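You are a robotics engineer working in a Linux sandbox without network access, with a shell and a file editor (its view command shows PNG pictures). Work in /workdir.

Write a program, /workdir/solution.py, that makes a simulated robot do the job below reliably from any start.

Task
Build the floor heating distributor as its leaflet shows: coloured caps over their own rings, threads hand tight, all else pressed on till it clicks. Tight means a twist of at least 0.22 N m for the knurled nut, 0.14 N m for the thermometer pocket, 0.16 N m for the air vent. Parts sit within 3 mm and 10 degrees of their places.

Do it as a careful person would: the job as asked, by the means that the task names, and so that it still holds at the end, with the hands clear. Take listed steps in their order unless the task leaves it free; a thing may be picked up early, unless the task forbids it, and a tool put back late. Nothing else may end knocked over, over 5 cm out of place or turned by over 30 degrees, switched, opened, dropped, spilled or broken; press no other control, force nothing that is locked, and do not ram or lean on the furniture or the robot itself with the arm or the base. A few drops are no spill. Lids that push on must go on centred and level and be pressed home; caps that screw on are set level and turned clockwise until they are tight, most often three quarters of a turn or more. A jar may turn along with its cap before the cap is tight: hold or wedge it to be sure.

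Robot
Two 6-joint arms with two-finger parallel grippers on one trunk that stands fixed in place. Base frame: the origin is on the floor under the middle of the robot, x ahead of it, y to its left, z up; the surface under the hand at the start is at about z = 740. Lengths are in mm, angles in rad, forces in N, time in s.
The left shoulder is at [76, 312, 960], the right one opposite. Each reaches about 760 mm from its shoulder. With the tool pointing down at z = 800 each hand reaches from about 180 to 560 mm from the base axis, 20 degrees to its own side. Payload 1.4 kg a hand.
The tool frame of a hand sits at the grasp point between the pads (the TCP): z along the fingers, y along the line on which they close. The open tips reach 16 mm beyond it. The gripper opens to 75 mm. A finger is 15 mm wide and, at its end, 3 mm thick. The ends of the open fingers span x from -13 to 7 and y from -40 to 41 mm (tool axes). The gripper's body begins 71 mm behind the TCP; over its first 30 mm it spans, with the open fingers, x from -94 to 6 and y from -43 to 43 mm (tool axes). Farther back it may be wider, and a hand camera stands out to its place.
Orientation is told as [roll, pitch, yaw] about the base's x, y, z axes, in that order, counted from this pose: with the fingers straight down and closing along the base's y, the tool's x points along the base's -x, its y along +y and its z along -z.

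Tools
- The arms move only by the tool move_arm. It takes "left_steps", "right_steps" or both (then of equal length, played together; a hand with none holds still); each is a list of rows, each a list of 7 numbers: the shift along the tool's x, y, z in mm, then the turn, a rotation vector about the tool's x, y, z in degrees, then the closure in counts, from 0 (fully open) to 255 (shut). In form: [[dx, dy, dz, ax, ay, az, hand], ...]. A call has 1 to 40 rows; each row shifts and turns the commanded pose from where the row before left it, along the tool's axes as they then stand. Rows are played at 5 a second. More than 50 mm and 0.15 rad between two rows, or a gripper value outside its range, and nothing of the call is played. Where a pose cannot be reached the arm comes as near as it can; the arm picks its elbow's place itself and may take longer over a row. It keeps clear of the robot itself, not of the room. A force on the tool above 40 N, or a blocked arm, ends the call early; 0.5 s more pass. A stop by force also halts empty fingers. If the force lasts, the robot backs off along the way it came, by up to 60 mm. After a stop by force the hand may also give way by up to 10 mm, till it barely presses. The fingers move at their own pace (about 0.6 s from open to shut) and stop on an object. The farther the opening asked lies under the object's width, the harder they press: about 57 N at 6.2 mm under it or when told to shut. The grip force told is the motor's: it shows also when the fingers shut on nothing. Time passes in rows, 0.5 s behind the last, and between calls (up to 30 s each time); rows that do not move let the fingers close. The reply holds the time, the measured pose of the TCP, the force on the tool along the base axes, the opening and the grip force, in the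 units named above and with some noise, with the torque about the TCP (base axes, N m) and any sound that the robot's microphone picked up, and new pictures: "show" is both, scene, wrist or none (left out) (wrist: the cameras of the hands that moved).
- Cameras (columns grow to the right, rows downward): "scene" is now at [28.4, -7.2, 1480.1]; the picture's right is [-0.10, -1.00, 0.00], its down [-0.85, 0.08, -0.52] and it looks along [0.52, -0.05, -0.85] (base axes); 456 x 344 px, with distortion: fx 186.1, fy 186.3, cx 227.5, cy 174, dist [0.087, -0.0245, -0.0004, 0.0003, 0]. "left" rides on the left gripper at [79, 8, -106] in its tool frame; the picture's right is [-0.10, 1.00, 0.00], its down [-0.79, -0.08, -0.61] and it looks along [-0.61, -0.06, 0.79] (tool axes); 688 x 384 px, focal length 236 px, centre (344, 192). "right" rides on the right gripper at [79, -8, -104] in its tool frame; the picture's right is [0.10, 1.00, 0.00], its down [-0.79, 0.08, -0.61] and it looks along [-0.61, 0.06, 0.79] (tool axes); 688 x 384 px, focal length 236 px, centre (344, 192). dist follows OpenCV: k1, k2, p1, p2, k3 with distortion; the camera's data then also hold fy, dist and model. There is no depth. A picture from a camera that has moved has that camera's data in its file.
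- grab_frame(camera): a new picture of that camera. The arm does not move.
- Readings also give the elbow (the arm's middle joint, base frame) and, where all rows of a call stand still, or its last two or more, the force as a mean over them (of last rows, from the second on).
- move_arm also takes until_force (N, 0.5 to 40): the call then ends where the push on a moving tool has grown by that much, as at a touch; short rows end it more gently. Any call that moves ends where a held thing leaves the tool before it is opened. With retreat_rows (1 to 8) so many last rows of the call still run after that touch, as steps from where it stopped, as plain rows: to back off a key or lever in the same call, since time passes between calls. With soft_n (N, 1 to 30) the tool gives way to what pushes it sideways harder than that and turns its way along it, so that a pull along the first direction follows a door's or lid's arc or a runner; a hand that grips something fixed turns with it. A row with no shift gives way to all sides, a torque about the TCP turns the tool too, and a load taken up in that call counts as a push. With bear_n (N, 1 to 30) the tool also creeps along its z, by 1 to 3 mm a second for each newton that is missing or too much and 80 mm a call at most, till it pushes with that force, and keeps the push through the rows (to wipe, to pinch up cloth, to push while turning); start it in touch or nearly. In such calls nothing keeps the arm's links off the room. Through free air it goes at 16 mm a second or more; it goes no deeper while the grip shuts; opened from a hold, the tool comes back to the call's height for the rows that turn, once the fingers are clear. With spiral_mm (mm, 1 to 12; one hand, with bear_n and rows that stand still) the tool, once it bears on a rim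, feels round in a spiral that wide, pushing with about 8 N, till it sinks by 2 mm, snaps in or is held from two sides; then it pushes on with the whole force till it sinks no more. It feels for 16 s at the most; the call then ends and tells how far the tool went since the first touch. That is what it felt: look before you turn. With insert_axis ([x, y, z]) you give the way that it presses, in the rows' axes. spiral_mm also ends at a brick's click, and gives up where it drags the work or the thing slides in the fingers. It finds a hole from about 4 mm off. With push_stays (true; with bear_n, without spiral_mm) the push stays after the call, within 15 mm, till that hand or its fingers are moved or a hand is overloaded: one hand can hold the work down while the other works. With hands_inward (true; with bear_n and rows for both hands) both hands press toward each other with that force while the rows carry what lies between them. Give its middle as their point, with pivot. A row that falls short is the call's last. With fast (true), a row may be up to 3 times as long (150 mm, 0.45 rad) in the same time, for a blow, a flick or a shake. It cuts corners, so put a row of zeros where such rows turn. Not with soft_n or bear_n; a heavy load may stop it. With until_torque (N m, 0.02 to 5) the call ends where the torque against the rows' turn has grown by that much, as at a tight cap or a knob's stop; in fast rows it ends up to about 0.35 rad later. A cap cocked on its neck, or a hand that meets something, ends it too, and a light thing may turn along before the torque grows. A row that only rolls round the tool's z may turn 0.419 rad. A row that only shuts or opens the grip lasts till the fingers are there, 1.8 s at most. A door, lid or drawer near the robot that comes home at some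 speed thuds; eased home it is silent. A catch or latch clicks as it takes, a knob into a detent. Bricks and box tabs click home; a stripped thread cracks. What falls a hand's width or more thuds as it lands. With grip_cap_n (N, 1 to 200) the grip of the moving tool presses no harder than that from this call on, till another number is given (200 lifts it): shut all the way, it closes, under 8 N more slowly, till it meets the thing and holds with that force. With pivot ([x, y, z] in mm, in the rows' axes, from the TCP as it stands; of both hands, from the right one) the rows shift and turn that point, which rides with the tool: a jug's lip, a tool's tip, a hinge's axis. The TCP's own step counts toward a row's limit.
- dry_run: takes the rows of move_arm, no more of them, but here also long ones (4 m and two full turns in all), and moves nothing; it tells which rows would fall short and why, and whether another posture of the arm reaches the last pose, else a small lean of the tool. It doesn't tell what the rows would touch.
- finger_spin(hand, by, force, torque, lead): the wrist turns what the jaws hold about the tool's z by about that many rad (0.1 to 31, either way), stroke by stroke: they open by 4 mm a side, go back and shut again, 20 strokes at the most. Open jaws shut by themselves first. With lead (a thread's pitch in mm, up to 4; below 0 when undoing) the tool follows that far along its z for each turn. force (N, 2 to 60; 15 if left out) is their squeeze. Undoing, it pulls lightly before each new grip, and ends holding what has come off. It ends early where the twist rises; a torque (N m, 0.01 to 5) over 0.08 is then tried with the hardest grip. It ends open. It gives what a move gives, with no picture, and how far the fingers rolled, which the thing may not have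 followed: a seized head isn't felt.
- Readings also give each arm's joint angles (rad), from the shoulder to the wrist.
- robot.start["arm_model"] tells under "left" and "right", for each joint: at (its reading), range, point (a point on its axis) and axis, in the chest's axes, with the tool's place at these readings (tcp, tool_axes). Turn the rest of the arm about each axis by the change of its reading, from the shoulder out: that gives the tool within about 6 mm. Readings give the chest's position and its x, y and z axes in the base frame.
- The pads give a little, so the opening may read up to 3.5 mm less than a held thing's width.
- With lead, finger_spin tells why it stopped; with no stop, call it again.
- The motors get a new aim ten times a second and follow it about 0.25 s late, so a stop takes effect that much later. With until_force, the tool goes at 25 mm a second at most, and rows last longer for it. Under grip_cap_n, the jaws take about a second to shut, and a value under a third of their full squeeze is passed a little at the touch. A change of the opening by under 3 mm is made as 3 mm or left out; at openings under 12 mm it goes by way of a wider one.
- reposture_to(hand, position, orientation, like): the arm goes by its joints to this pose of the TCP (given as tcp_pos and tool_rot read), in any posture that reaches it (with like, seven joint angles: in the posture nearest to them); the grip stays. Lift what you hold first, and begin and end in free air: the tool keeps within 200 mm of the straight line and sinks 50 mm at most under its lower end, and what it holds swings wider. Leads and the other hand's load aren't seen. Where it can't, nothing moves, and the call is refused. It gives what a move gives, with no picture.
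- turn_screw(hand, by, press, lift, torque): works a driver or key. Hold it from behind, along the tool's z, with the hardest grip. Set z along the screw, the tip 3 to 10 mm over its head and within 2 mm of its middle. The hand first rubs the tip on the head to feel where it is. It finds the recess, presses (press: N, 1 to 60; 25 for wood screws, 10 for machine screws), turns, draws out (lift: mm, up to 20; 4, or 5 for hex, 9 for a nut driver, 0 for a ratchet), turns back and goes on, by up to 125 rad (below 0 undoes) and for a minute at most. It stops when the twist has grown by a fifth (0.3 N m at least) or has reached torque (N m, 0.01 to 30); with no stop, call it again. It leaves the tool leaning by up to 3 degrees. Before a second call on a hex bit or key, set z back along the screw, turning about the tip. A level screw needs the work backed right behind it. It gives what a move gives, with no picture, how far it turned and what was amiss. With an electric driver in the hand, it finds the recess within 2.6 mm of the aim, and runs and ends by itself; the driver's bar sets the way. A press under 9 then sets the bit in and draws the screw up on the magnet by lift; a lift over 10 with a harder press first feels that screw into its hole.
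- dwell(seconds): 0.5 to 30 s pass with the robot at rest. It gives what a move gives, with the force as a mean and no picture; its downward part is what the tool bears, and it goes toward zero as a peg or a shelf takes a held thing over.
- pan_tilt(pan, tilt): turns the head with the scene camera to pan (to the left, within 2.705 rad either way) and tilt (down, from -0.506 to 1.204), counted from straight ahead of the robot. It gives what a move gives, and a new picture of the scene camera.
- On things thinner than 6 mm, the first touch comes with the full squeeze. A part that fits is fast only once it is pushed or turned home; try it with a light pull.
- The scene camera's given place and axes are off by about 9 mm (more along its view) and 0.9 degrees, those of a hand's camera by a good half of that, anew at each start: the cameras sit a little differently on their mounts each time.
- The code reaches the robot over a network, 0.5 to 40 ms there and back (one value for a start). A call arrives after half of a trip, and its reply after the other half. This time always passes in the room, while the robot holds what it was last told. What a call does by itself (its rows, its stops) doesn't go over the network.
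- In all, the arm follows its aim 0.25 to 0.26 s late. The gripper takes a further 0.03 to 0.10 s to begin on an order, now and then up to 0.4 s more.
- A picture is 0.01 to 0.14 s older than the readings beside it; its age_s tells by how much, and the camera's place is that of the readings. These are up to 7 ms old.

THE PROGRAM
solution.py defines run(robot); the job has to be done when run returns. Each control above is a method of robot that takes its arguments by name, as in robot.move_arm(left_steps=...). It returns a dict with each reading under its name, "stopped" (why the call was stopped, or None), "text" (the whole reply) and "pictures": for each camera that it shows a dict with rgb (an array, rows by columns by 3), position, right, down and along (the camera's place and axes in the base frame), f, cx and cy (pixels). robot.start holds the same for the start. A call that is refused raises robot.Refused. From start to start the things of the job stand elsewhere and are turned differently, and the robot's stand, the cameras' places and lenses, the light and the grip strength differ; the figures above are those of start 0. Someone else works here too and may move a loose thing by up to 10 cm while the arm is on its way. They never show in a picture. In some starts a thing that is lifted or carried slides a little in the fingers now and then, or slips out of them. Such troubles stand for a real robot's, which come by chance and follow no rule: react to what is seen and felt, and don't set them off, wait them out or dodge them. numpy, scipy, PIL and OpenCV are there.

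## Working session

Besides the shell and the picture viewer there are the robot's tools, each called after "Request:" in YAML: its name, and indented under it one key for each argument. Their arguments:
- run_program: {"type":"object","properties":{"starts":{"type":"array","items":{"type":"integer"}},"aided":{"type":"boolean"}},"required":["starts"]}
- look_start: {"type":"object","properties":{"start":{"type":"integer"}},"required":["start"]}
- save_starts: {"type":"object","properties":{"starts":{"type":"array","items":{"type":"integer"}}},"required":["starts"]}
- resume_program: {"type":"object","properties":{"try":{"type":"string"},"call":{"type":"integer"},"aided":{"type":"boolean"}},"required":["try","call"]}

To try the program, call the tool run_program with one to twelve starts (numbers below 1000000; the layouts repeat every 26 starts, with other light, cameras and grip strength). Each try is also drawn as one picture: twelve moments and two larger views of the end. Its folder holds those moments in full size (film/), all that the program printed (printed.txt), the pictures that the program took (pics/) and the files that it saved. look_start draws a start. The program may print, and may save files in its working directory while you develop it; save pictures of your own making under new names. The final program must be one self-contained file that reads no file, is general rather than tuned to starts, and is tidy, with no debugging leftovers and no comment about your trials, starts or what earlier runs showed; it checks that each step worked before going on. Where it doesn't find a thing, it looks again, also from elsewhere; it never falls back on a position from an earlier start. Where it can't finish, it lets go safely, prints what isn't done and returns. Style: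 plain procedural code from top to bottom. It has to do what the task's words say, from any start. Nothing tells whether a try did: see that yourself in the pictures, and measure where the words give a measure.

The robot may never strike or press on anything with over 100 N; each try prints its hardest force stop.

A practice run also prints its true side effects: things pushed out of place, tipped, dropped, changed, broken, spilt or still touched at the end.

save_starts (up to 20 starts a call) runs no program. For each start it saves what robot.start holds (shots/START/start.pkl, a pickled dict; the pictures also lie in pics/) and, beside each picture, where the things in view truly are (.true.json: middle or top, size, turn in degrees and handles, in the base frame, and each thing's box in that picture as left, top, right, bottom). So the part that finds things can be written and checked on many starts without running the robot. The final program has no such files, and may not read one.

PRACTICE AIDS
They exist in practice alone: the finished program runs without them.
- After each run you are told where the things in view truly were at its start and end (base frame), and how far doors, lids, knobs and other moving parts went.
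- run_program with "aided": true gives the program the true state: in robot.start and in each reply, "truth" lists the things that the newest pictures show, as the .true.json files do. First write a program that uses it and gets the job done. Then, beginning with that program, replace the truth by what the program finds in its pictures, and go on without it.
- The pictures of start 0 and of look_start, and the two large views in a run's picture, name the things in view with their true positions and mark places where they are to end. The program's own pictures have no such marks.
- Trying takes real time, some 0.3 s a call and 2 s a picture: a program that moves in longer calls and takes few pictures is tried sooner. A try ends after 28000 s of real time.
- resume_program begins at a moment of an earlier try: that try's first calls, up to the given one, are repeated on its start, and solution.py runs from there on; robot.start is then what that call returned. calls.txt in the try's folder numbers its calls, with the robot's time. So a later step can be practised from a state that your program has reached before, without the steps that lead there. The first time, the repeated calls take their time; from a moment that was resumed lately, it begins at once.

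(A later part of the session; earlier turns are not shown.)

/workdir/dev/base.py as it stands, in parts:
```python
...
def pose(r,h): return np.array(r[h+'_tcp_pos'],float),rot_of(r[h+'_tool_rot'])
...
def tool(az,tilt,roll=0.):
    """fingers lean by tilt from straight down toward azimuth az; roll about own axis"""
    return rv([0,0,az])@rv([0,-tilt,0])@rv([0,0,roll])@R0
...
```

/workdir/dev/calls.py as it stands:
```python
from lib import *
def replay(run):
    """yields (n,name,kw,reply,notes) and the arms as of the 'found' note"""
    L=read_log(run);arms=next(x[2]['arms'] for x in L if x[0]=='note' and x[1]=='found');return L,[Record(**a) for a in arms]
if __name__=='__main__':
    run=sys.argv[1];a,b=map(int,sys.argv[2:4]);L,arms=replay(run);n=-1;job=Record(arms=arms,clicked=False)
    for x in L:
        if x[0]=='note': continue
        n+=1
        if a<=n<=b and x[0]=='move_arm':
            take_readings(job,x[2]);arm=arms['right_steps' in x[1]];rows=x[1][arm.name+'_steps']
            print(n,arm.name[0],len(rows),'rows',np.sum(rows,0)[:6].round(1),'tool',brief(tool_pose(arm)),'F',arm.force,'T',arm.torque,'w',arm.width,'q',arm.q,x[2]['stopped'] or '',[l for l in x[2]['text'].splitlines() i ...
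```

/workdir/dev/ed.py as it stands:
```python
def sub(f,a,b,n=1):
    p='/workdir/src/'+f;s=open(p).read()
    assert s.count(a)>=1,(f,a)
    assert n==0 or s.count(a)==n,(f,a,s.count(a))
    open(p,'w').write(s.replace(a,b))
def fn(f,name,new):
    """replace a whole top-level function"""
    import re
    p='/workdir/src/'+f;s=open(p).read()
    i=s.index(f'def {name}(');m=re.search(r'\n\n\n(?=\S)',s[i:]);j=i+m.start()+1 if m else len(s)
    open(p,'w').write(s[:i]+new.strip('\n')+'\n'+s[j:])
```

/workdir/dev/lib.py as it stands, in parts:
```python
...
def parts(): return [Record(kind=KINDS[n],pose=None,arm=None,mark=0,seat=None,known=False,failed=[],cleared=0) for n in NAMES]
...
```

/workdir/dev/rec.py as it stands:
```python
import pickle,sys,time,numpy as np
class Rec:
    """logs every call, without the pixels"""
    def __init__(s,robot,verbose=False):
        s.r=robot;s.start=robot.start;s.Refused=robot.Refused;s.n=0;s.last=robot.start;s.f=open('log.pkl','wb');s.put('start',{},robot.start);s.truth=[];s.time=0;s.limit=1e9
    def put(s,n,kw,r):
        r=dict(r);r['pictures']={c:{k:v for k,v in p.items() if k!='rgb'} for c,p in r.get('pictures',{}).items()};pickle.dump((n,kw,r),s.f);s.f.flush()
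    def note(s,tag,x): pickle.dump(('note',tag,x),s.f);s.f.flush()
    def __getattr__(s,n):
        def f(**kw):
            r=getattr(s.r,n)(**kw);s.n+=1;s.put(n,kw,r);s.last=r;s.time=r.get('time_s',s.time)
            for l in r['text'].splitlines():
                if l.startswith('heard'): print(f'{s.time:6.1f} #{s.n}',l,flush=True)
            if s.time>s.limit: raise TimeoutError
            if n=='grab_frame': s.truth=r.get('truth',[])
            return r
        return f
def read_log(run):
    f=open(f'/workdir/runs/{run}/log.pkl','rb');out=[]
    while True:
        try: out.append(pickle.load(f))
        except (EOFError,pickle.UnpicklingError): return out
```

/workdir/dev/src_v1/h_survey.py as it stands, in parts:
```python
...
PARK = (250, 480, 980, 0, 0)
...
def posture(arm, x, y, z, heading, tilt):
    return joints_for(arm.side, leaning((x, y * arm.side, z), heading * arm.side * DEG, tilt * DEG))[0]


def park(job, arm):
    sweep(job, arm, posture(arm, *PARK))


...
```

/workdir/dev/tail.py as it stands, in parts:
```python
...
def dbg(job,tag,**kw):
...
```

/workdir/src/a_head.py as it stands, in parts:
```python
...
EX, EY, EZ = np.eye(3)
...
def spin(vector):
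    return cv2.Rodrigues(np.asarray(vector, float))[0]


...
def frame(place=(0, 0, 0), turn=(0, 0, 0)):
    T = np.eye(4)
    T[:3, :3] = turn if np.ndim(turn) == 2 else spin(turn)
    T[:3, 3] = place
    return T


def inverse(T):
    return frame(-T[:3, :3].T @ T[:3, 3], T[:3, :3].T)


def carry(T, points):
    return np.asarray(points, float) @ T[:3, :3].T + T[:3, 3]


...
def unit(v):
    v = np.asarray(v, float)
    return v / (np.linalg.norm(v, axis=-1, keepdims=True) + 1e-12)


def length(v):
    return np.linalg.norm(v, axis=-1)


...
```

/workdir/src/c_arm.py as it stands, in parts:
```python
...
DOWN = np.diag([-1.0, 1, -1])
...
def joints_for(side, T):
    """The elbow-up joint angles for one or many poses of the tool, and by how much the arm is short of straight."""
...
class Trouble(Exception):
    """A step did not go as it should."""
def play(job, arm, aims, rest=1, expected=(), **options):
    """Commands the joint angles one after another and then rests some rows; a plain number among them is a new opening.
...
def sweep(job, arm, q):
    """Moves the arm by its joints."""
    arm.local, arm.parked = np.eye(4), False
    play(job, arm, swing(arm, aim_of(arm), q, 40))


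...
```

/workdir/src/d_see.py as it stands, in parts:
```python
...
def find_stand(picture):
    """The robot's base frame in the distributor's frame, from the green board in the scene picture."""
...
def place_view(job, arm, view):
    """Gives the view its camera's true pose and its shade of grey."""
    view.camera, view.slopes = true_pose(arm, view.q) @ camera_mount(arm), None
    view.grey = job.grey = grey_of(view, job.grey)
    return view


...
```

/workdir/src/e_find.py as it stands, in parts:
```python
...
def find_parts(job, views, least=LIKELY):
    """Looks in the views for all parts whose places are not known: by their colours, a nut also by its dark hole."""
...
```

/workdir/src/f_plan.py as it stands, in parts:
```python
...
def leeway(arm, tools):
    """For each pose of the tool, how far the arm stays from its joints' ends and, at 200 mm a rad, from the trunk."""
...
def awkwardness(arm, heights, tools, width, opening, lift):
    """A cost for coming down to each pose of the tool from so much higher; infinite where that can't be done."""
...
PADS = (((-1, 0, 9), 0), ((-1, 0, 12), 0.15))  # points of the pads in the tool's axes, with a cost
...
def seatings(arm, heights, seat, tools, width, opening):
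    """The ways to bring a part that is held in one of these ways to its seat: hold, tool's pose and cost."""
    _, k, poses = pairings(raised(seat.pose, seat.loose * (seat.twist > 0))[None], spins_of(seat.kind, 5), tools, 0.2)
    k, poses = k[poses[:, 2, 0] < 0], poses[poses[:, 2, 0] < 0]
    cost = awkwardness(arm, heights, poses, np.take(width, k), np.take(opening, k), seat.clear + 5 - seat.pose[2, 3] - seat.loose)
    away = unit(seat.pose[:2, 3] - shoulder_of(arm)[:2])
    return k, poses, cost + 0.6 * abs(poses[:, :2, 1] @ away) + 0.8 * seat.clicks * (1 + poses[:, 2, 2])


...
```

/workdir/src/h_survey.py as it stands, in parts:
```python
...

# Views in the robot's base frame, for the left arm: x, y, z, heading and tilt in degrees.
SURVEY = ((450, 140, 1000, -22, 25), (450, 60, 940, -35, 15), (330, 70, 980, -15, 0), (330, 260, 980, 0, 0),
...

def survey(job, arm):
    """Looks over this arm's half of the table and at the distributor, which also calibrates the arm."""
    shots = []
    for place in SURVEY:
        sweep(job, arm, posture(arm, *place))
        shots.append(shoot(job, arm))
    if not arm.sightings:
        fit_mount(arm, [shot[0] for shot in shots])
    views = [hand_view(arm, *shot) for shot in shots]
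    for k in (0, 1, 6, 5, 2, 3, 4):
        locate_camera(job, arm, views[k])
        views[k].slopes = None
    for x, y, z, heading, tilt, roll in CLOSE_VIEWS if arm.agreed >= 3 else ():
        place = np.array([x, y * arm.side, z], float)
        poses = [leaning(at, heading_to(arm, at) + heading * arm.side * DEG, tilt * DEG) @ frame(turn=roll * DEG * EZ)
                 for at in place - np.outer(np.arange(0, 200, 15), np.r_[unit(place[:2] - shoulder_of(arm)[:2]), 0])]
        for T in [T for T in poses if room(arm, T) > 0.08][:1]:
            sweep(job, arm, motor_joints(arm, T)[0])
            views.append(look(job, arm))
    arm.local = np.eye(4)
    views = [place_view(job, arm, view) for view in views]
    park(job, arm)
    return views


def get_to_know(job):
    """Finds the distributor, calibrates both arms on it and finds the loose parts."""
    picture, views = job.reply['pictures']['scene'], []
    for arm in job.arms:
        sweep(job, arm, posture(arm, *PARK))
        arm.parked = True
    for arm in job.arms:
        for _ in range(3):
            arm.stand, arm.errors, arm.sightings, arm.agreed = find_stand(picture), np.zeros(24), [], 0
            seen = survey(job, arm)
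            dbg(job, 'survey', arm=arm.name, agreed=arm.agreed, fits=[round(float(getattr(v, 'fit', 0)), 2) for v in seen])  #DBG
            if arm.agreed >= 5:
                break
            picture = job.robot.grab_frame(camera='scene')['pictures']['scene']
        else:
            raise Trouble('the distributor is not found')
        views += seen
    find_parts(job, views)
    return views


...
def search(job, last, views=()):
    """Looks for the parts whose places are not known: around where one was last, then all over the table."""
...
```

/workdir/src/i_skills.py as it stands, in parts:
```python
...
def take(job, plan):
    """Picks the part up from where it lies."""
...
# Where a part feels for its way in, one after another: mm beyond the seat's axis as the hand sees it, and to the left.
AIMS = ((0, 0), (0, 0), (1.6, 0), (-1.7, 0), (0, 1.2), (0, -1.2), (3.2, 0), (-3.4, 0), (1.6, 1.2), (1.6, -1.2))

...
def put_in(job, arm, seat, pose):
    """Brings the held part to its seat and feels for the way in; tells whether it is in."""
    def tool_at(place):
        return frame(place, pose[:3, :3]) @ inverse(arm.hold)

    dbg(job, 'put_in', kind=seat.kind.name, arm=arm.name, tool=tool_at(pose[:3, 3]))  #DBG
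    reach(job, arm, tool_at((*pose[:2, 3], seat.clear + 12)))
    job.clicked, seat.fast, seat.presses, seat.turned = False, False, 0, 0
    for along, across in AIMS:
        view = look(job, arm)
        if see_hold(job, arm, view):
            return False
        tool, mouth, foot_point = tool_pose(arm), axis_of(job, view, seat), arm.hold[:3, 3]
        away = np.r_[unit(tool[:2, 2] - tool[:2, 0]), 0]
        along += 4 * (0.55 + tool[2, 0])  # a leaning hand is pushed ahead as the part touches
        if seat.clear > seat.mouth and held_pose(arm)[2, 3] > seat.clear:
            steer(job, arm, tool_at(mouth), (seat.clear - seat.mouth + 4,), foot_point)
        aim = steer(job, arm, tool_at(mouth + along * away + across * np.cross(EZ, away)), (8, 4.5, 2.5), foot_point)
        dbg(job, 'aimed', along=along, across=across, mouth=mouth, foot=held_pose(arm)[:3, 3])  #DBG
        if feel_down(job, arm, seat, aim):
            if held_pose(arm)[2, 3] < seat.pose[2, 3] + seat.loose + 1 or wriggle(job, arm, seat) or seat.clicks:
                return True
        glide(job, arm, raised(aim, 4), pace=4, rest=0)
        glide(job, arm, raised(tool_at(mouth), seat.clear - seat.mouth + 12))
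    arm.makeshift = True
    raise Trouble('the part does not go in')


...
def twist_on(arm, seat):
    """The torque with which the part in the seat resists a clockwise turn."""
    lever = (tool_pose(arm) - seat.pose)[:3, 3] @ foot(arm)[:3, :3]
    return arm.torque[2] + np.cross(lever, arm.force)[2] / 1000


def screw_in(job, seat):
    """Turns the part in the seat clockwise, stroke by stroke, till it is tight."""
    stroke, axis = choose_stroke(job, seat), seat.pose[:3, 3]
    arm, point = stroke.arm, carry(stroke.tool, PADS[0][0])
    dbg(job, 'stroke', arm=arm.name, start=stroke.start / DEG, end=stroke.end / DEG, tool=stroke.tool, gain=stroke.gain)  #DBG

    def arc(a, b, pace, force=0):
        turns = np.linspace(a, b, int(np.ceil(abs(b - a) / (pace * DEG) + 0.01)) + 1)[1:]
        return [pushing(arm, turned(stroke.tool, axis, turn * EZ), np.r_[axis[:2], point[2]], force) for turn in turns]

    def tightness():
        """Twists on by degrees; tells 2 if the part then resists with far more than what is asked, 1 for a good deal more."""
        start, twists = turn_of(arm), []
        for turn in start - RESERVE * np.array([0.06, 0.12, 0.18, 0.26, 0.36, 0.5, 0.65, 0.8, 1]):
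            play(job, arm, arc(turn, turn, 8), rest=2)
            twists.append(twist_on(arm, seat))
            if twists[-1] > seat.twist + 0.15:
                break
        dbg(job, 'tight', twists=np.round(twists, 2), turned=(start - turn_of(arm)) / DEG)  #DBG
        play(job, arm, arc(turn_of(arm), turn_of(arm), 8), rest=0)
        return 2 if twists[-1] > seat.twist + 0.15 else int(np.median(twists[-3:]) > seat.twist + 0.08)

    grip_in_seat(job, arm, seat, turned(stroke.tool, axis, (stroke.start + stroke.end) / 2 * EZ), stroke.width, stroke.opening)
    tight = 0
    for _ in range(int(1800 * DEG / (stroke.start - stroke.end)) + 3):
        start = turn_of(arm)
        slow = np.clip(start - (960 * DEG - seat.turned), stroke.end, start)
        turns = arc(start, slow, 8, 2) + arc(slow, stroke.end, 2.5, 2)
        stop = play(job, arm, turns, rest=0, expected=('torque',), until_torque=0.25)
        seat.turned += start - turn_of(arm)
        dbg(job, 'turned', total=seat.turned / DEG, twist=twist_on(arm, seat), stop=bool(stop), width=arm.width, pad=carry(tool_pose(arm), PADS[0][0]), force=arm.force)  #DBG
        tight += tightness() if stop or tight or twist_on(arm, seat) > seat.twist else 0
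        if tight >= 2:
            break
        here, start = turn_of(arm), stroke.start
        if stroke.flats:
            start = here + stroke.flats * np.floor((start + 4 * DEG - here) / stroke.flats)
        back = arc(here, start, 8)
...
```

```bash
cd /workdir/dev; cat > p11.py <<'EOF'
from lib import *
rows=[]
for run in sorted(os.path.basename(os.path.dirname(f)) for pat in sys.argv[1:] for f in glob.glob(f'/workdir/runs/{pat}_*/out.txt')):
    L=read_log(run);last=None;cur=None
    for x in L:
        if x[0]!='note':
            if x[0]=='move_arm': last=x[2]
            continue
        tag,v=x[1],x[2]
        if tag=='put_in': kind,arm,tool,n=v['kind'],v['arm'],v['tool'],0
        if tag=='aimed':
            n+=1;q=last[arm+'_joint angles'];away=unit(tool[:2,2]-tool[:2,0]);want=v['mouth'][:2]+v['along']*away+v['across']*np.array([-away[1],away[0]])
            T=frame(last[arm+'_tcp_pos'],spin(last[arm+'_tool_rot'][2]*EZ)@spin(last[arm+'_tool_rot'][1]*EY)@spin(last[arm+'_tool_rot'][0]*EX)@DOWN)
            bend=joints_for(1 if arm=='left' else -1,T)[1]
            cur=dict(run=run,kind=kind,n=n,bend=bend,err=length(v['foot'][:2]-want),ez=v['foot'][2]-v['mouth'][2]-2.5,tilt=np.degrees(np.arccos(tool[2,2])),mouth=v['mouth'][2],ok=0,along=v['along']-4*(0.55+tool[2,0]),across=v['across'],a=(v['foot'][:2]-v['mouth'][:2])@away);rows.append(cur)
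        if tag=='feel': cur['ok']=int(v['foot'][2]<cur['mouth']-3.5)
pickle.dump(rows,open('/tmp/p11.pkl','wb'))
for lo,hi in ((-1,.25),(.25,.35),(.35,.42),(.42,.5),(.5,.6),(.6,.8),(.8,3)):
    r=[x for x in rows if lo<=x['bend']<hi];f=[x for x in r if x['n']==1]
    if r: print(lo,hi,len(r),'err %.2f'%np.mean([x['err'] for x in r]),'ez %.2f'%np.mean([abs(x['ez']) for x in r]),'first',len(f),'ok %.2f'%np.mean([x['ok'] for x in f] or [0]))
for n in range(1,11):
    r=[x for x in rows if x['n']==n];print(n,len(r),sum(x['ok'] for x in r))
for lo,hi in ((110,122),(122,128),(128,134),(134,140),(140,146),(146,181)):
    f=[x for x in rows if lo<=x['tilt']<hi and x['n']==1]
    if f: print('tilt',lo,hi,len(f),'ok %.2f'%np.mean([x['ok'] for x in f]),'a ok %.2f'%np.mean([x['a'] for x in f if x['ok']]),'a fail',np.round([x['a'] for x in f if not x['ok']],1))
for lo,hi in ((-9,-2),(-2,-1.5),(-1.5,-1),(-1,-.5),(-.5,0),(0,.5),(.5,1),(1,9)):
    f=[x for x in rows if lo<=x['a']<hi and x['n']==1];g=[x for x in rows if lo<=x['a']<hi and x['n']>1];print('a',lo,hi,len(f),sum(x['ok'] for x in f),'| later',len(g),sum(x['ok'] for x in g))
EOF
python3 p11.py 019 020
```

```text
-1 0.25 6 err 3.13 ez 3.69 first 1 ok 0.00
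0.25 0.35 4 err 1.10 ez 1.56 first 2 ok 0.50
0.35 0.42 8 err 1.32 ez 1.85 first 1 ok 1.00
0.42 0.5 7 err 0.59 ez 0.81 first 5 ok 0.80
0.5 0.6 21 err 0.54 ez 0.90 first 19 ok 0.89
0.6 0.8 118 err 0.56 ez 0.74 first 91 ok 0.89
0.8 3 145 err 0.58 ez 0.63 first 110 ok 0.85
1 229 198
2 32 19
3 14 2
4 12 7
5 5 0
6 5 2
7 3 0
8 3 0
9 3 0
10 3 0
tilt 110 122 20 ok 0.90 a ok -1.48 a fail [-1.5 -0.8]
tilt 122 128 65 ok 0.91 a ok -1.33 a fail [-1.3 -0.9 -1.3 -0.3 -0.8 -1.1]
tilt 128 134 53 ok 0.87 a ok -0.99 a fail [-1.4 -0.9 -1.4 -0.7 -0.8 -0.1 -0.9]
tilt 134 140 41 ok 0.85 a ok -0.56 a fail [-1.2  0.3 -1.  -0.3 -1.5 -0.3]
tilt 140 146 36 ok 0.83 a ok -0.19 a fail [-0.2  0.7  0.2  0.2 -0.3  0.1]
tilt 146 181 14 ok 0.71 a ok 0.16 a fail [ 0.9  1.2  2.1 11.1]
a -9 -2 8 8 | later 15 6
a -2 -1.5 23 22 | later 6 3
a -1.5 -1 80 72 | later 8 4
a -1 -0.5 44 37 | later 9 7
a -0.5 0 42 36 | later 14 6
a 0 0.5 24 20 | later 8 2
a 0.5 1 4 2 | later 3 0
a 1 9 3 1 | later 17 2
```

```bash
cd /workdir; awk '/done kind=vent/{n++} n>=1' runs/020_start29/out.txt | head -40 | cut -c1-220; echo ....; head -60 runs/020_start51/out.txt | tail -42 | cut -c1-200 | head -24; echo ....;  awk '/put_in kind=nut/{n++} n==3' runs/020_start30/out.txt | grep -E "stroke|tight|check" | cut -c1-200
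```

```text
1786.8 #887 done kind=vent
1786.8 #887 grasp kind=dial arm=left cost=2.66 awkward=0.06 makeshift=False tool=[-149.1  133.1   30.5]t129h-29 width=5.40 pose=[-142.4  129.4   43.5]t180h164
1799.8 #890 see_again kind=dial own=0.05 mark=0.05 was=[-142.4  129.4   43.5]t180h164 pose=[-140.5  127.6   43.5]t179h-171 sunk=0.03 TRUE-EST=[-31.2   2.5  -2.5] t161 y-154.0
dial: the part is not where it was.
1799.8 #890 trouble text=the part is not where it was
1810.7 #898 search place=[-142.55  129.42   10.  ] views=3 missing=['dial']
1829.7 #903 search place=[-110.   95.   10.] views=2 missing=['dial']
1846.8 #908 search place=[-110.  285.   10.] views=2 missing=['dial']
1865.2 #913 search place=[-300.   95.   10.] views=2 missing=['dial']
1881.2 #918 search place=[-300.  285.   10.] views=2 missing=['dial']
1895.7 #923 search place=[-110.  -95.   10.] views=2 missing=['dial']
1907.0 #927 search place=[-300.  -95.   10.] views=2 missing=['dial']
1922.0 #932 search place=[-110.  475.   10.] views=2 missing=['dial']
1931.2 #936 search place=[-300.  475.   10.] views=2 missing=['dial']
1943.1 #941 search place=[-110. -285.   10.] views=2 missing=['dial']
1953.2 #945 search place=[-300. -285.   10.] views=2 missing=['dial']
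1961.7 #949 search place=[-110. -475.   10.] views=2 missing=['dial']
1970.4 #953 search place=[-300. -475.   10.] views=2 missing=['dial']
1970.4 #953 grasp kind=dial arm=left cost=3.15 awkward=0.40 makeshift=False tool=[-172.6  136.9   29. ]t135h-102 width=5.40 pose=[-180.5  130.3   40.2]t160h-2
1993.2 #956 see_again kind=dial own=0.63 mark=0.63 was=[-180.5  130.3   40.2]t160h-2 pose=[-180.5  129.7   40.3]t161h-0 sunk=0.10 TRUE-EST=[ 1.3  0.3 -0.5] t161 y-154.0
1997.6 #960 close_on miss=[-0.05 -0.08 -0.15 -0.   -0.   -0.  ] force=[0.8 0.4 0.7]
2000.5 #963 see_hold kind=dial mark=0.67 loose=0.62 slid=False pose=[-181.5  131.    78.8]t161h0 d=[-0.76 -0.05 -0.63] a=0.1 TRUE-EST=[ 0.3 -0.  -1.1] t161 y-154.0
2000.5 #963 deliver seat=inf place=2.34
2000.5 #963 set_down kind=dial tool=[-265.7  175.5   19.5]t141h60 pose=[-273.   162.9   11.6]t90h60
2006.9 #965 see_hold kind=dial mark=0.51 loose=0.47 slid=False pose=[-274.   160.3   40.2]t91h60 d=[-0.18  0.06  0.1 ] a=0.3 TRUE-EST=[ 1.1  0.5 -1. ] t90 y151.0
2013.3 #971 see_again kind=dial own=0.48 mark=0.48 was=[-272.4  162.8   11.6]t90h60 pose=[-272.8  163.4   12.1]t90h60 sunk=0.53 TRUE-EST=[1.8 0.5 0. ] t90 y150.0
2013.3 #971 grasp kind=dial arm=left cost=1.02 awkward=0.02 makeshift=False tool=[-252.1  199.    19.7]t150h-120 width=41.40 pose=[-272.8  163.4   11.6]t90h60
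2021.5 #973 see_again kind=dial own=0.63 mark=0.63 was=[-272.8  163.4   11.6]t90h60 pose=[-272.7  164.9   11.4]t89h59 sunk=-0.16 TRUE-EST=[ 1.4 -0.7  0.1] t90 y150.0
2025.8 #977 close_on miss=[-0.1  -0.65  0.05  0.    0.   -0.  ] force=[-2.1 -0.5 -0.4]
2028.9 #980 see_hold kind=dial mark=0.71 loose=0.62 slid=False pose=[-273.2  165.3   47.7]t86h59 d=[ 0.86  0.09 -0.05] a=2.5 TRUE-EST=[ 0.9 -1.1 -0.2] t90 y150.0
2028.9 #980 deliver seat=0.85 place=inf
2028.9 #980 put_in kind=dial arm=left tool=[ -6.3 157.4  80.6]t123h-21
2035.7 #982 see_hold kind=dial mark=0.30 loose=0.24 slid=False pose=[ -0.3 156.1  80.6]t1h77 d=[ 0.62 -0.26  0.4 ] a=0.2 TRUE-EST=[-0.8  0.7 -0.6] t4 y16.0
2035.7 #982 axis_of kind=pocket mark=0.59 pose=[ -0.2 154.7  27.9]t0h-48 TRUE-EST=[1.1 0.3 0.1] t0 y31.0
2038.7 #985 aimed along=-1.16 across=0 mouth=[ -0.07 154.61  69.4 ] foot=[ -1.29 155.17  71.23]
2040.4 #986 feel height=63.40 foot=[ 1.98 -1.04 66.6 ] force=[-3.6  2.8  0.1]
2042.0 #987 feel height=57.40 foot=[ 2.1  -0.38 61.99] force=[ 0.  -0.2  1.5]
2047.2 #989 wriggle was=[  2.1  154.62  61.99] foot=[  1.81 154.84  53.81]
2048.7 #990 push force=5 read=[ 1.9 -0.7  6.6] moved=[0.98 0.7  1.06] lag=[-0.    0.89  0.04  6.64 -0.45  0.21] off=[ 0.   -0.19  0.46 -0.73  0.32 -0.18] stop=None clicked=False
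2050.4 #991 push force=10 read=[ 2.5 -2.3  8.6] moved=[-1.88  0.99 -4.93] lag=[-0.04  1.36  0.26 12.14 -0.48  0.16] off=[ 0.05  0.06  0.72 -0.31  0.23 -0.09] stop=None clicked=False
....
    handle [-221.3 -107.    -0.1]t90h3 0.65
  96.6 #54 search place=[-200.    0.   10.] views=3 missing=['pocket']
 103.7 #58 search place=[-110.  -95.   10.] views=2 missing=['pocket']
 117.9 #63 search place=[-110.   95.   10.] views=2 missing=['pocket']
 130.1 #68 search place=[-300.  -95.   10.] views=2 missing=['pocket']
 141.5 #73 search place=[-300.   95.   10.] views=2 missing=['pocket']
 153.0 #78 search place=[-110. -285.   10.] views=2 missing=['pocket']
 164.9 #83 search place=[-110.  285.   10.] views=2 missing=[]
 164.9 #83 grasp kind=insert arm=left cost=0.10 awkward=0.04 makeshift=False tool=[  3.2 397.9  44.3]t137h6 width=13.20 pose=[ 10.3 398.6   0.3]t1h-178
 169.4 #85 see_again kind=insert own=0.84 mark=0.84 was=[ 10.3 398.6   0.3]t1h-178 pose=[ 11.  398.3  -0.4]t1h-176 sunk=-0.71 TRUE-EST=[ 0.7 -0.3  0.4] t0 y-106.0
 173.7 #89 close_on miss=[-0.29 -0.35 -0.51  0.   -0.   -0.01] force=[0.5 0.  1.6]
 176.4 #92 see_hold kind=insert mark=0.80 loose=0.75 slid=False pose=[  8.3 398.2  35.4]t1h23 d=[-0.51  0.27  0.51] a=1.7 TRUE-EST=[-0.9  0.6  0.6] t1 y-107.0
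 176.4 #92 deliver seat=0.06 place=inf
 176.4 #92 put_in kind=insert arm=left tool=[-7.5 95.4 89.2]t136h-20
 180.7 #94 see_hold kind=insert mark=0.78 loose=0.72 slid=False pose=[-2.3 93.7 81.9]t0h-9 d=[-0.07 -0.05 -0.03] a=0.3 TRUE-EST=[-0.8  0.3  0.1] t0 y-131.0
 183.8 #97 aimed along=-0.55 across=0 mouth=[ 0.  93.  69.7] foot=[-0.56 92.99 72.07]
 185.5 #98 feel height=63.70 foot=[ 0.33 -0.47 63.18] force=[-3.3  1.4 -0.6]
 186.8 #99 feel height=57.70 foot=[ 0.26 -0.23 56.59] force=[-3.2  0.7 -0.3]
 188.1 #100 feel height=51.70 foot=[-0.14 -0.38 51.3 ] force=[-0.5  0.1 -0.8]
 189.5 #101 feel height=45.70 foot=[ 0.93  0.28 46.02] force=[-0.1 -0.9  0.3]
 190.4 #102 feel height=43.70 foot=[ 1.02  0.06 45.22] force=[ 0.4 -1.   4.3]
 192.1 #103 push force=6 read=[ 2.5 -1.2  7.4] moved=[-0.66  0.06 -2.13] lag=[ 0.04  0.53  0.61  5.31  0.08 -0.12] off=[-0.04  0.22 -0.09  0.14 -0.17  0.11] stop=None clicked=False
 196.1 #107 check_seat kind=insert mark=0.72 off=[-0.63  0.5   0.27  0.   -0.01 -0.05] TRUE-EST=[0.  0.  0.3] t0 y-131.0
 196.1 #107 done kind=insert
....
 610.5 #302 check_seat kind=nut mark=0.55 off=[0.2  0.07 4.23 0.   0.   0.25] TRUE-EST=[-1.  0.  4.] t0 y89.0
 610.5 #302 stroke arm=left start=20.00 end=-30.00 tool=[ -7.9 -31.   76. ]t126h0 gain=-0.55
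 624.2 #305 check_seat kind=nut mark=0.60 off=[ 0.09  0.02  4.29  0.    0.   -0.07] TRUE-EST=[-1.  0.  4.] t0 y89.0
 787.8 #366 tight twists=[0.1  0.28 0.26 0.27 0.25 0.21 0.16 0.05 0.22] turned=9.07
 807.3 #378 tight twists=[0.14 0.08 0.33 0.22 0.2  0.2  0.05 0.03 0.1 ] turned=9.47
 828.4 #390 tight twists=[-0.03  0.11  0.25  0.36  0.31  0.26  0.26  0.19  0.07] turned=9.48
 848.4 #402 tight twists=[0.05 0.23 0.31 0.36 0.34 0.28 0.26 0.2  0.16] turned=9.13
 862.4 #408 tight twists=[0.09 0.22 0.39] turned=0.35
 865.8 #412 check_seat kind=nut mark=0.49 off=[-0.28  0.31 -0.05  0.    0.01 -0.09] TRUE-EST=[-1.  1.  0.] t0 y63.0
```

```bash
cd /workdir/dev; cat > p12.py <<'EOF'
import re,glob,sys
for f in sorted(glob.glob(f'/workdir/runs/{sys.argv[1]}_*/out.txt')):
    out='';y0=None
    for l in open(f):
        m=re.search(r'check_seat kind=(nut|pocket|vent) .*off=\[([^\]]*)\]',l)
        if m:
            y=re.search(r' y(-?[\d.]+)',l);y=float(y[1]) if y else float('nan');z=float(m[2].split()[2])
            if y0 is None: y0=y;tw=[]
        if ' turned total' in l: tot=float(re.search(r'total=([-\d.]+)',l)[1])
        m=re.search(r'tight twists=\[([^\]]*)\]',l)
        if m: tw.append(max(map(float,m[1].split())))
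        m=re.search(r'done kind=(nut|pocket|vent)',l)
        if m: out+=f" {m[1][0]}:{(y0-y+180)%360-180+1080:.0f}/{tot:.0f}/{tw[-1]:.2f}x{len(tw)}/z{z:.1f}";y0=None
    print(f.split('/')[-2][9:],out)
EOF
python3 p12.py 020; python3 p12.py 019;  python3 p12.py 018
```

```text
26  n:1100/1133/0.54x1/z-1.1 n:1105/1120/0.56x1/z-0.2 n:1110/1108/0.40x1/z-0.2 n:1097/1094/0.49x1/z-0.7 p:1080/1104/0.32x1/z0.4 v:1080/1130/0.36x2/z-0.2
27  n:1098/1122/0.55x1/z-0.3 n:1097/1142/0.43x1/z-0.5 n:1100/1157/0.42x1/z-0.5 n:1102/1191/0.46x2/z-0.2 p:1080/1096/0.51x2/z0.7 v:1079/1087/0.59x1/z-0.1
28  n:1089/1083/0.38x1/z0.2 n:1096/1101/0.59x2/z-0.1 n:1094/1095/0.46x1/z0.0 n:1091/1085/0.38x1/z-0.2 p:1080/1106/0.34x1/z0.4 v:1095/1097/0.54x3/z-0.4
29  n:1100/1090/0.46x1/z-0.2 n:1105/1104/0.37x1/z-0.6 n:1098/1099/0.42x1/z-0.5 n:1104/1220/0.45x2/z-0.3 p:1079/1069/0.31x1/z-0.8 v:1080/1102/0.84x2/z-0.4
30  n:1091/1099/0.39x1/z-0.2 n:1100/1113/0.40x1/z-0.1 n:1106/1351/0.39x5/z-0.1 n:1100/1146/0.38x1/z-0.7 p:1080/1105/0.33x1/z0.6 v:1080/1066/0.85x2/z0.6
31  n:1091/1084/0.38x1/z-0.2 n:1096/1156/0.60x1/z-0.3 n:1095/1117/0.43x1/z-0.4 n:1094/1096/0.50x2/z-0.2 p:1080/1100/0.42x1/z0.4 v:1080/1088/0.36x2/z0.3
32  n:1090/1102/0.40x1/z-0.2 n:1099/1106/0.43x1/z-0.1 n:1097/1130/0.45x1/z-0.5 n:1104/1219/0.41x2/z-0.1 p:1080/1097/0.33x1/z0.4 v:1080/1088/0.35x1/z-0.1
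33  n:1092/1084/0.45x1/z-0.3 n:1101/1109/0.41x1/z-0.4 n:1100/1111/0.44x2/z-0.4 n:1091/1097/0.45x1/z-0.3 p:1079/1106/0.35x1/z0.2 v:1074/1069/0.32x1/z0.2
34  n:1107/1156/0.38x1/z-0.4 n:1102/1122/0.39x3/z-0.4 n:1099/1103/0.41x1/z-0.4 n:1098/1116/0.47x1/z-0.4 p:1080/1092/0.62x2/z0.3 v:1081/1120/0.92x2/z0.5
35  n:1089/1078/0.39x1/z-0.3 n:1093/1093/0.43x1/z-0.2 n:1099/1195/0.40x2/z-0.3 n:1094/1097/0.38x1/z-0.2 p:1080/1231/0.36x1/z0.3 v:1073/1065/0.35x1/z-0.5
49 
51  n:1092/1103/0.43x1/z-0.0 n:1091/1085/0.43x1/z-0.2 n:1102/1123/0.39x1/z-0.3 n:1098/1112/0.65x1/z-0.1 p:1081/1092/0.35x2/z0.2 v:1080/1088/0.45x3/z-0.0
0  v:1080/1068/0.76x2/z-0.0
1  p:1081/1084/0.46x2/z0.1
11  p:1080/1138/0.36x1/z0.5
12  v:1080/1076/0.67x1/z2.1
13  v:1080/1066/0.38x1/z1.0
14  p:1070/1053/0.25x1/z0.3
18  v:1081/1069/0.31x1/z-0.1
19  p:1069/1059/0.22x1/z-0.6
21  v:1080/1070/0.56x2/z-0.1
24  v:1078/1076/0.32x1/z-0.2
3  p:1074/1054/0.29x3/z0.5
7  v:1080/1077/0.33x2/z0.5
0  v:1080/1088/0.76x4/z0.2
1  n:1096/1114/0.44x1/z-0.2
12  v:1080/1079/0.65x1/z0.5
14  p:1080/1099/0.55x1/z0.3
18  v:1080/1077/0.88x1/z-0.1
19  p:1080/1097/0.35x2/z0.3
2  p:1080/1104/0.56x1/z0.6
3  p:1080/1106/0.45x1/z0.4
4  n:1092/1102/0.40x1/z-0.3
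5  n:1090/1090/0.39x1/z-0.3
7  v:1080/1084/0.76x1/z0.4
9  n:1097/1086/0.55x1/z-0.3
```

```bash
cd /workdir; grep -h "heard" runs/020_*/out.txt | sed -E 's/.*heard: //' | sort | uniq -c; for f in runs/020_*/out.txt; do grep -E " turned total| tight | done | stroke " $f | grep -B1 -A1 " tight " | grep -E " turned total| tight | done " | sed -E 's/ width=.*//; s/^ *[0-9.]+ #[0-9]+ //; s/tight twists=.* turned=/T/; s/turned total=//; s/twist=//; s/ stop=False//; s/ stop=True/S/; s/done kind=(.).*/=>\1 |/' | tr '\n' ' '; echo; done | cut -c1-420; sed -n 1,3p /dev/null; cd dev; python3 calls.py 020_start51 412 420 | cut -c1-230
```

```text
     77 snap
      1 thud
1132.79 0.64 T0.37 =>n | 1119.78 0.39 T3.41 =>n | 1108.06 0.66 T0.74 =>n | 1093.86 -0.09S T0.49 =>n | 1103.60 0.09S T0.15 =>p | 1060.87 -0.22S T8.38 1129.60 0.64 T0.47 =>v | 
1122.22 0.05S T0.82 =>n | 1142.19 0.62 T-0.12 =>n | 1157.41 0.43 T3.30 =>n | 1130.02 0.30 T8.95 1191.25 0.06S T0.72 =>n | 1048.47 0.16 T9.32 1096.19 0.69 T0.05 =>p | 1086.68 0.05S T0.29 =>v | 
1082.65 -0.04S T4.96 =>n | 1042.17 -0.07S T10.01 1100.52 -0.13S T0.92 =>n | 1095.10 -0.04S T0.59 =>n | 1085.06 -0.06S T0.55 =>n | 1105.88 0.82 T-0.27 =>p | 1015.16 0.08S T9.56 1038.51 -0.09S T9.83 1096.54 -0.11S T0.33 =>v | 
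1089.78 0.66 T0.07 =>n | 1104.00 1.04 T-0.19 =>n | 1098.75 0.02S T7.74 =>n | 1147.51 0.42 T9.19 1220.46 0.49 T0.59 =>n | 1068.94 0.23 T9.16 =>p | 1062.65 -0.05S T8.23 1102.12 -0.18S T0.74 =>v | 
1099.03 -0.10S T0.67 =>n | 1112.64 -0.09S T0.37 =>n | 1157.47 0.44 T9.07 1206.31 0.34 T9.47 1254.51 0.45 T9.48 1303.03 0.48 T9.13 1351.24 0.54 T0.35 =>n | 1146.32 0.33 T0.63 =>n | 1105.04 0.55 T-0.07 =>p | 999.39 -0.07S T9.80 1065.91 -0.27S T0.80 =>v | 
1084.19 -0.03S T5.10 =>n | 1155.61 0.75 T0.55 =>n | 1116.90 -0.09S T0.65 =>n | 1051.04 -0.02S T8.98 1096.45 -0.11S T1.41 =>n | 1099.84 -0.15S T0.61 =>p | 1041.23 -0.06S T9.77 1088.13 -0.09S T0.48 =>v | 
1102.40 -0.18S T1.29 =>n | 1106.18 -0.12S T0.45 =>n | 1129.93 0.49 T1.94 =>n | 1146.33 0.41 T8.96 1218.86 0.45 T3.18 =>n | 1097.13 -0.05S T0.45 =>p | 1087.98 -0.24S T0.79 =>v | 
1083.74 -0.16S T4.90 =>n | 1109.07 0.62 T0.50 =>n | 993.87 -0.05S T9.77 1053.04 0.10 1111.02 0.40 T0.60 =>n | 1096.93 -0.18S T2.80 =>n | 1106.28 0.20 T4.76 =>p | 1069.17 0.29 T1.39 =>v | 
1155.69 0.37S T-0.01 =>n | 1016.08 -0.02S T10.02 1069.77 0.27 T9.44 1122.25 0.48 T-0.10 =>n | 1103.19 0.61 T1.84 =>n | 1116.15 0.07S T0.32 =>n | 987.90 0.14 T9.77 1037.66 0.02 1092.06 -0.10S T0.32 =>p | 1056.09 -0.15S T8.52 1120.39 -0.18S T0.73 =>v | 
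1078.00 -0.02S T2.76 =>n | 1092.86 -0.25S T0.97 =>n | 1156.24 0.50 T9.25 1194.59 -0.18S T0.20 =>n | 1096.78 -0.00S T0.53 =>n | 1230.67 0.15 T3.59 =>p | 1064.51 0.30 T3.52 =>v | 

1102.88 -0.08S T0.80 =>n | 1084.67 0.52 T0.34 =>n | 1123.20 0.87 T1.33 =>n | 1112.04 -0.04S T0.92 =>n | 686.94 0.17 T8.94 738.85 0.07 1091.61 -0.12S T0.63 =>p | 999.96 -0.10S T8.58 1056.42 -0.07S T8.52 1088.13 0.00S T0.27 =>v | 
412 r 24 rows [10.6 12.8 -6.6 49.1  4.1 23.2] tool [ -6.5 -30.4  77.5]t114h-15 F [-6.5 -3.3  3.7] T [-0.01 -0.27  0.07] w 31.7 q [ 0.59  1.04  1.25 -0.13  2.34  0.4 ]  ["right joints allow a turn about the tool's z of: [1.571, -2.
413 r 11 rows [-10.7  -5.7   5.7 -50.2  -3.6 -20.7] tool [ -4.9 -37.3  78.7]t113h40 F [-1.  -0.1  0.7] T [0.11 0.03 0.01] w 33.0 q [ 0.34  0.93  1.52 -0.46  1.26 -0.18]  ["right joints allow a turn about the tool's z of: [2.269, -
414 r 24 rows [10.6 12.8 -6.6 49.1  4.1 23.2] tool [ -6.5 -30.4  77.1]t114h-15 F [-5.7 -2.9  3.8] T [ 0.15 -0.02  0.06] w 33.0 q [ 0.59  1.04  1.26 -0.13  2.34  0.4 ]  ["right joints allow a turn about the tool's z of: [1.571, -2.
415 r 11 rows [-10.7  -5.7   5.7 -50.2  -3.6 -20.7] tool [ -5.1 -37.6  78.4]t114h40 F [-3.6 -0.6  0.5] T [ 0.02 -0.16 -0.08] w 31.9 q [ 0.34  0.93  1.52 -0.45  1.26 -0.18]  ["right joints allow a turn about the tool's z of: [2.269
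416 r 24 rows [10.6 12.8 -6.6 49.1  4.1 23.2] tool [ -5.7 -28.2  76.2]t114h-13 F [-4.  -5.8  6. ] T [0.07 0.11 0.82] w 33.0 q [ 0.59  1.04  1.25 -0.14  2.31  0.36]  ["right joints allow a turn about the tool's z of: [1.571, -2.443
417 r 3 rows [-11.    2.1   0.5  -1.4  -2.    1. ] tool [ -4.3 -30.8  78.1]t114h-13 F [2.9 1.5 0.3] T [-0.3   0.04 -0.04] w 33.0 q [ 0.58  1.03  1.27 -0.17  2.32  0.36]  ["right joints allow a turn about the tool's z of: [1.571, -
418 r 3 rows [-0.   0.1 -0.1  0.5  0.   0.2] tool [ -4.4 -29.9  78. ]t114h-13 F [-1.6 -2.4  0.3] T [-0.14  0.    0.26] w 33.0 q [ 0.59  1.04  1.27 -0.17  2.32  0.36]  ["right joints allow a turn about the tool's z of: [1.571, -2.4
419 r 3 rows [-0.   0.1 -0.1  0.5  0.   0.2] tool [ -4.9 -29.1  77.7]t114h-13 F [-0.8 -2.4  1. ] T [-0.19  0.05  0.22] w 33.0 q [ 0.59  1.04  1.26 -0.14  2.32  0.37]  ["right joints allow a turn about the tool's z of: [1.571, -2.4
420 r 3 rows [-0.   0.1 -0.1  0.7  0.   0.3] tool [ -4.9 -28.6  77.4]t114h-14 F [-3.5 -3.3  3.4] T [-0.02  0.08  0.36] w 33.0 q [ 0.59  1.05  1.23 -0.12  2.33  0.38]  ["right joints allow a turn about the tool's z of: [1.571, -2.4
```

```bash
cd /workdir; cp -r src dev/src_v4; cat > /tmp/e2.py <<'EOF'
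import sys; sys.path.insert(0,'/workdir/dev')
from ed import *
sub('i_skills.py','''AIMS = ((0, 0), (0, 0), (1.6, 0), (-1.7, 0), (0, 1.2), (0, -1.2), (3.2, 0), (-3.4, 0), (1.6, 1.2), (1.6, -1.2))''',
'''AIMS = ((0, 0), (-1, 0), (0.6, 0), (-0.4, 1.3), (-0.4, -1.3), (2.2, 0), (-2.4, 0), (1, 1.8), (1, -1.8), (3.8, 0))''')
sub('i_skills.py','along += 4 * (0.55 + tool[2, 0])','along += 4 * (0.42 + tool[2, 0])')
sub('f_plan.py','''    cost = awkwardness(arm, heights, poses, np.take(width, k), np.take(opening, k), seat.clear + 5 - seat.pose[2, 3] - seat.loose)
''','''    lift = seat.clear + 5 - seat.pose[2, 3] - seat.loose
    cost = awkwardness(arm, heights, poses, np.take(width, k), np.take(opening, k), lift)
    cost += 5 * np.maximum(0.08 - leeway(arm, frame(lift * EZ) @ poses), 0)  # an outstretched arm aims badly
''')
sub('i_skills.py','''        turns = arc(start, slow, 8, 2) + arc(slow, stroke.end, 2.5, 2)
        stop = play(job, arm, turns, rest=0, expected=('torque',), until_torque=0.25)
''','''        quick, gentle = arc(start, slow, 8, 2), arc(slow, stroke.end, 2.5, 2)
        for leg in [quick + gentle[:5], *(gentle[k:k + 5] for k in range(5, len(gentle), 5))]:
            stop = play(job, arm, leg, rest=0, expected=('torque',), until_torque=0.25)
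            if stop or twist_on(arm, seat) > firm:
                break
''')
sub('i_skills.py','''    arm, point = stroke.arm, carry(stroke.tool, PADS[0][0])
''','''    arm, point, firm = stroke.arm, carry(stroke.tool, PADS[0][0]), 1.6 * seat.twist + 0.07
''')
sub('i_skills.py','''            if twists[-1] > seat.twist + 0.15:''','''            if twists[-1] > firm:''')
sub('i_skills.py','''return 2 if twists[-1] > seat.twist + 0.15 else int(np.median(twists[-3:]) > seat.twist + 0.08)''',
'''return 2 if twists[-1] > firm else int(np.median(sorted(twists)[-5:]) > seat.twist + 0.08)''')
sub('h_survey.py','''    views = [place_view(job, arm, view) for view in views]
    park(job, arm)
    return views''','''    views = [place_view(job, arm, view) for view in views]
    if arm.agreed >= 5:
        park(job, arm)
    else:
        swing_home(job, arm)
    return views''')
sub('h_survey.py','''def survey(job, arm):''','''def swing_home(job, arm):
    """Parks an arm that is high above the table, with no knowledge of what stands there."""
    sweep(job, arm, posture(arm, *PARK))
    arm.parked = True


def survey(job, arm):''')
fn('h_survey.py','get_to_know','''
def get_to_know(job):
    """Finds the distributor, calibrates both arms on it and finds the loose parts."""
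    views = []
    for arm in job.arms:
        swing_home(job, arm)
    for arm in job.arms:
        for pan, tilt in HEAD_VIEWS:
            picture = job.robot.pan_tilt(pan=pan, tilt=tilt)['pictures']['scene']
            arm.stand, arm.errors, arm.sightings, arm.agreed = find_stand(picture), np.zeros(24), [], 0
            seen = survey(job, arm)
            dbg(job, 'survey', arm=arm.name, agreed=arm.agreed, fits=[round(float(getattr(v, 'fit', 0)), 2) for v in seen], stand=inverse(arm.stand))  #DBG
            if arm.agreed >= 5:
                break
        else:
            raise Trouble('the distributor is not found')
        views += seen
    find_parts(job, views)
    return views
''')
sub('h_survey.py','''# Views in the robot's base frame''','''HEAD_VIEWS = ((0, 1.0), (-0.2, 0.8), (0.2, 0.9))  # pan and tilt
# Views in the robot's base frame''')
EOF
python3 /tmp/e2.py; sed -n 1,80p dev/fake.py
```

```text
"""a rough stand-in for the robot, to catch mistakes of logic"""
from lib import *
from t26 import setup
import lib
def col(g,a,b): return np.array([g*np.exp(a),g,g*np.exp(-b)])
COL={'board':col(140,-.1,.03),'table':col(160,.17,.25),'wood':col(150,.2,.28),'brass':col(135,.22,.75),'steel':col(175,0,0),'red':col(45,1.4,.2),'orange':col(95,.8,.85),'yellow':col(170,.18,1.4),'green':col(130,-.75,.75),'blue':col(75,-.7,-.95),'black':col(45,0,0),'bore':col(3,0,0)}
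TAB=solid(block('table',-450,330,-900,900,-40,TABLE))
def render(things,cam,size,f,rng):
    w,h=size;depth=np.full((h,w),1e9,np.float32);im=np.full((h,w,3),90,np.float32)
    u,v=np.meshgrid((np.arange(w)+.5-w/2)/f,(np.arange(h)+.5-h/2)/f);u=u.astype(np.float32);v=v.astype(np.float32);light=cam[:3,:3].T@unit([-.4,.3,1])
    for shape,pose in things:
        T=inverse(cam)@pose
        for (stuff,lo,hi),pl in zip(shape.pieces,shape.planes):
            c=carry(T,np.vstack([lo,hi]))
            if c[:,2].max()<5: continue
            if c[:,2].min()<5: x0,y0,x1,y1=0,0,w,h
            else:
                uv=c[:,:2]/c[:,2:]*f+(w/2,h/2);x0,y0=np.clip(uv.min(0)-1,0,(w,h)).astype(int);x1,y1=np.clip(uv.max(0)+2,0,(w,h)).astype(int)
            if x1<=x0 or y1<=y0: continue
            n=(pl[:,:3]@T[:3,:3].T).astype(np.float32);d=(pl[:,3]+n@T[:3,3]).astype(np.float32);U,V=u[y0:y1,x0:x1],v[y0:y1,x0:x1]
            near=np.zeros(U.shape,np.float32);far=np.full(U.shape,1e9,np.float32);sh=np.zeros(U.shape,np.float32)
            for nk,dk in zip(n,d):
                rate=nk[0]*U+nk[1]*V+nk[2]+1e-9;t=dk/rate;m=(rate<0)&(t>near);near[m]=t[m];sh[m]=.68+.32*float(nk@light);far=np.where(rate>0,np.minimum(far,t),far)
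            m=(near<far)&(near>5)&(near<depth[y0:y1,x0:x1]);depth[y0:y1,x0:x1][m]=near[m];im[y0:y1,x0:x1][m]=sh[m][:,None]*COL[stuff]
    return np.clip(cv2.GaussianBlur(im,(0,0),.7)+rng.normal(0,1,(h,w,1)),0,255).astype(np.uint8)
class Fake:
    class Refused(Exception): pass
    def __init__(s,n,slip=0,shove=0,seed=0):
        j,off=setup(n);s.rng=np.random.default_rng(n+100*seed);s.arms=j.arms;s.parts=j.parts;s.layout=n;s.t=0;s.off=np.r_[off,749];s.seats=leaflet();s.slip,s.shove=slip,shove;s.heard=[];s.cpu=time.process_time();s.n=0
        for p in s.parts: p.turn=0;p.fast=False;p.need=s.rng.uniform(8,26);p.shoved=False;p.peak=0
        for a in s.arms: a.q=posture(a,250,450,990,0,0);a.cmd=chain(a.side,a.q)[0];a.free=a.q;a.qt=a.q;a.width=75.;a.part=None;a.F=np.zeros(3);a.tz=0;a.g=0
        s.start=s.reply(None);cam=frame(np.array([28,-7,1480])-s.off,np.array([[0,-1,0],[-.853,0,-.522],[.522,0,-.853]]).T)
        s.start['pictures']={'scene':dict(rgb=render(s.things(),cam,(456,344),186,s.rng),position=cam[:3,3]+s.off+s.rng.normal(0,4,3),right=cam[:3,0],down=cam[:3,1],along=cam[:3,2],f=186,cx=228,cy=172)}
    def things(s): return [(TAB,np.eye(4)),(FIXTURE,np.eye(4))]+[(p.kind.shape,p.pose) for p in s.parts]
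    def reply(s,stop,extra=''):
        s.t+=time.process_time()-s.cpu;r=dict(stopped=stop,text='\n'.join([extra]+['heard: '+h for h in s.heard]),time_s=round(s.t,1),pictures={});s.heard=[]
        for a in s.arms:
            T=chain(a.side,a.q)[0];R=T[:3,:3]@DOWN
            r.update({a.name+'_tcp_pos':T[:3,3].round(1),a.name+'_tool_rot':np.round([np.arctan2(R[2,1],R[2,2]),-np.arcsin(R[2,0]),np.arctan2(R[1,0],R[0,0])],3),a.name+'_gripper_width':a.width-1.2*(a.part is not None),a.name+'_contact_force':a.F+s.rng.normal(0,1.5,3),a.name+'_ft_torque':np.array([0,0,a.tz+s.rng.normal(.04,.03)])})
        s.cpu=time.process_time();return r
    def grab_frame(s,camera):
        s.t+=time.process_time()-s.cpu+.1;a=s.arms[camera=='right'];T=true_pose(a,a.qt)
        rgb=render(s.things()+[(solid(gripper(a.width)),T)],T@camera_mount(a),(688,384),236,s.rng);s.cpu=time.process_time();s.last_pic=rgb
        return dict(text='',pictures={camera:dict(rgb=rgb,f=236,cx=344,cy=192)},truth=[dict(name={'vent':'air vent','tip':'vent cap'}.get(p.kind.name,p.kind.name),centre=middle(p.kind,p.pose)+s.off,tilt=round(angle(p.pose[:3,2],EZ)/DEG),yaw=0) for p in s.parts])
    def lay(s,p,spread=0):
        tilt=angle(p.pose[:3,2],EZ)/DEG;t=min(p.kind.rests,key=lambda r:abs(r-tilt)) if not spread else s.rng.choice(p.kind.rests);c=middle(p.kind,p.pose)
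        if spread:
            from_=free_spots(p.kind,height_map(s,(p,)));c=from_[length(from_[:,:2]-c[:2]-s.rng.normal(0,spread,2)).argmin()]
        ax=p.pose[:3,2] if 0<t<180 else p.pose[:3,0]*(1 if t==0 else -1);Q=resting(p.kind,c,np.arctan2(ax[1],ax[0]),t*DEG)
        if not spread and (abs(t-tilt)>4 or abs(middle(p.kind,Q)[2]-c[2])>3): print('FAKE: set down badly',p.kind.name,tilt,middle(p.kind,Q)[2]-c[2])
        p.pose=Q
    def row(s,a,g):
        q,bend=joints_for(a.side,a.cmd);bad=bend<0 or (q<JOINT_LOW).any() or (q>JOINT_HIGH).any();q=np.clip(q,JOINT_LOW,JOINT_HIGH)
        f=np.array([.08,.1,.2,.35,.35,.35])*DEG;a.free=np.clip(a.free,q-f,q+f);a.q=a.qt=a.free;a.F=np.zeros(3);a.tz=0;T=true_pose(a,a.qt);p=a.part
        if p:
            if not p.seat and s.rng.random()<s.slip and middle(p.kind,p.pose)[2]>45:
                if s.rng.random()<.5: print('FAKE: slide');a.hold=shifted(turned(a.hold,(0,0,9),s.rng.normal(0,.1)*EY),-s.rng.uniform(2,5)*T[2,:3]*(1,0,1))
                else: print('FAKE: drop');s.lay(p,40);a.part=None;a.width=0;s.heard.append('thud');return 'the held thing left the tool'
            P=T@a.hold;foot_=P[:3,3];J=levers(a,a.q,foot_);C=1000*J.T@(GIVE[:,None]*J);F=np.zeros(3)
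            seat=p.seat or next((t for t in s.seats if t.kind is p.kind and length((foot_-t.pose[:3,3])[:2])<14 and t.part is None and P[2,2]>.9),None)
            if seat and foot_[2]<seat.mouth or p.fast:
                stop=seat.pose[2,3]+seat.loose*(1-min(p.turn/1080,1))*(not p.fast);F=np.array([0,0,(seat.mouth-foot_[2])/C[2,2]])
                if not p.seat and length((foot_+.6*C@F-seat.pose[:3,3])[:2])<1.2 and seat.mouth-foot_[2]<8: p.seat=seat;seat.part=p
                if p.seat:
                    d=np.r_[seat.pose[:2,3],stop]-foot_;F=np.linalg.solve(C,d)
                    if F[2]<0 and not(p.fast or p.turn>30): F=np.r_[np.linalg.solve(C[:2,:2],d[:2]),0]
                    if seat.clicks and F[2]>p.need and not p.fast: p.fast=True;s.heard.append('snap')
                    if seat.twist:
                        now=np.arctan2(-T[0,1],T[1,1])/DEG
                        if a.spin is not None: p.turn=max(p.turn+a.spin-now,0)
                        a.spin=now;a.tz=.02+min(max(p.turn-1080,0)*.037,.45);p.peak=max(p.peak,a.tz)
            else:
                if p.seat: p.seat.part=None;p.seat=None
                c=carry(P,p.kind.corners);F[2]=max((ground(c)-c[:,2]).max(),0)/C[2,2]
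            a.F=F;a.q=a.free+(J@F)/np.array([300,300,300,10,10,10]);a.qt=a.free+GIVE*(J@F);T=true_pose(a,a.qt);p.pose=T@a.hold
        w=75*(1-g/255)
        if g!=a.g: s.t+=.3
        a.g=g
        if p and w>a.width:
            a.part=None
```

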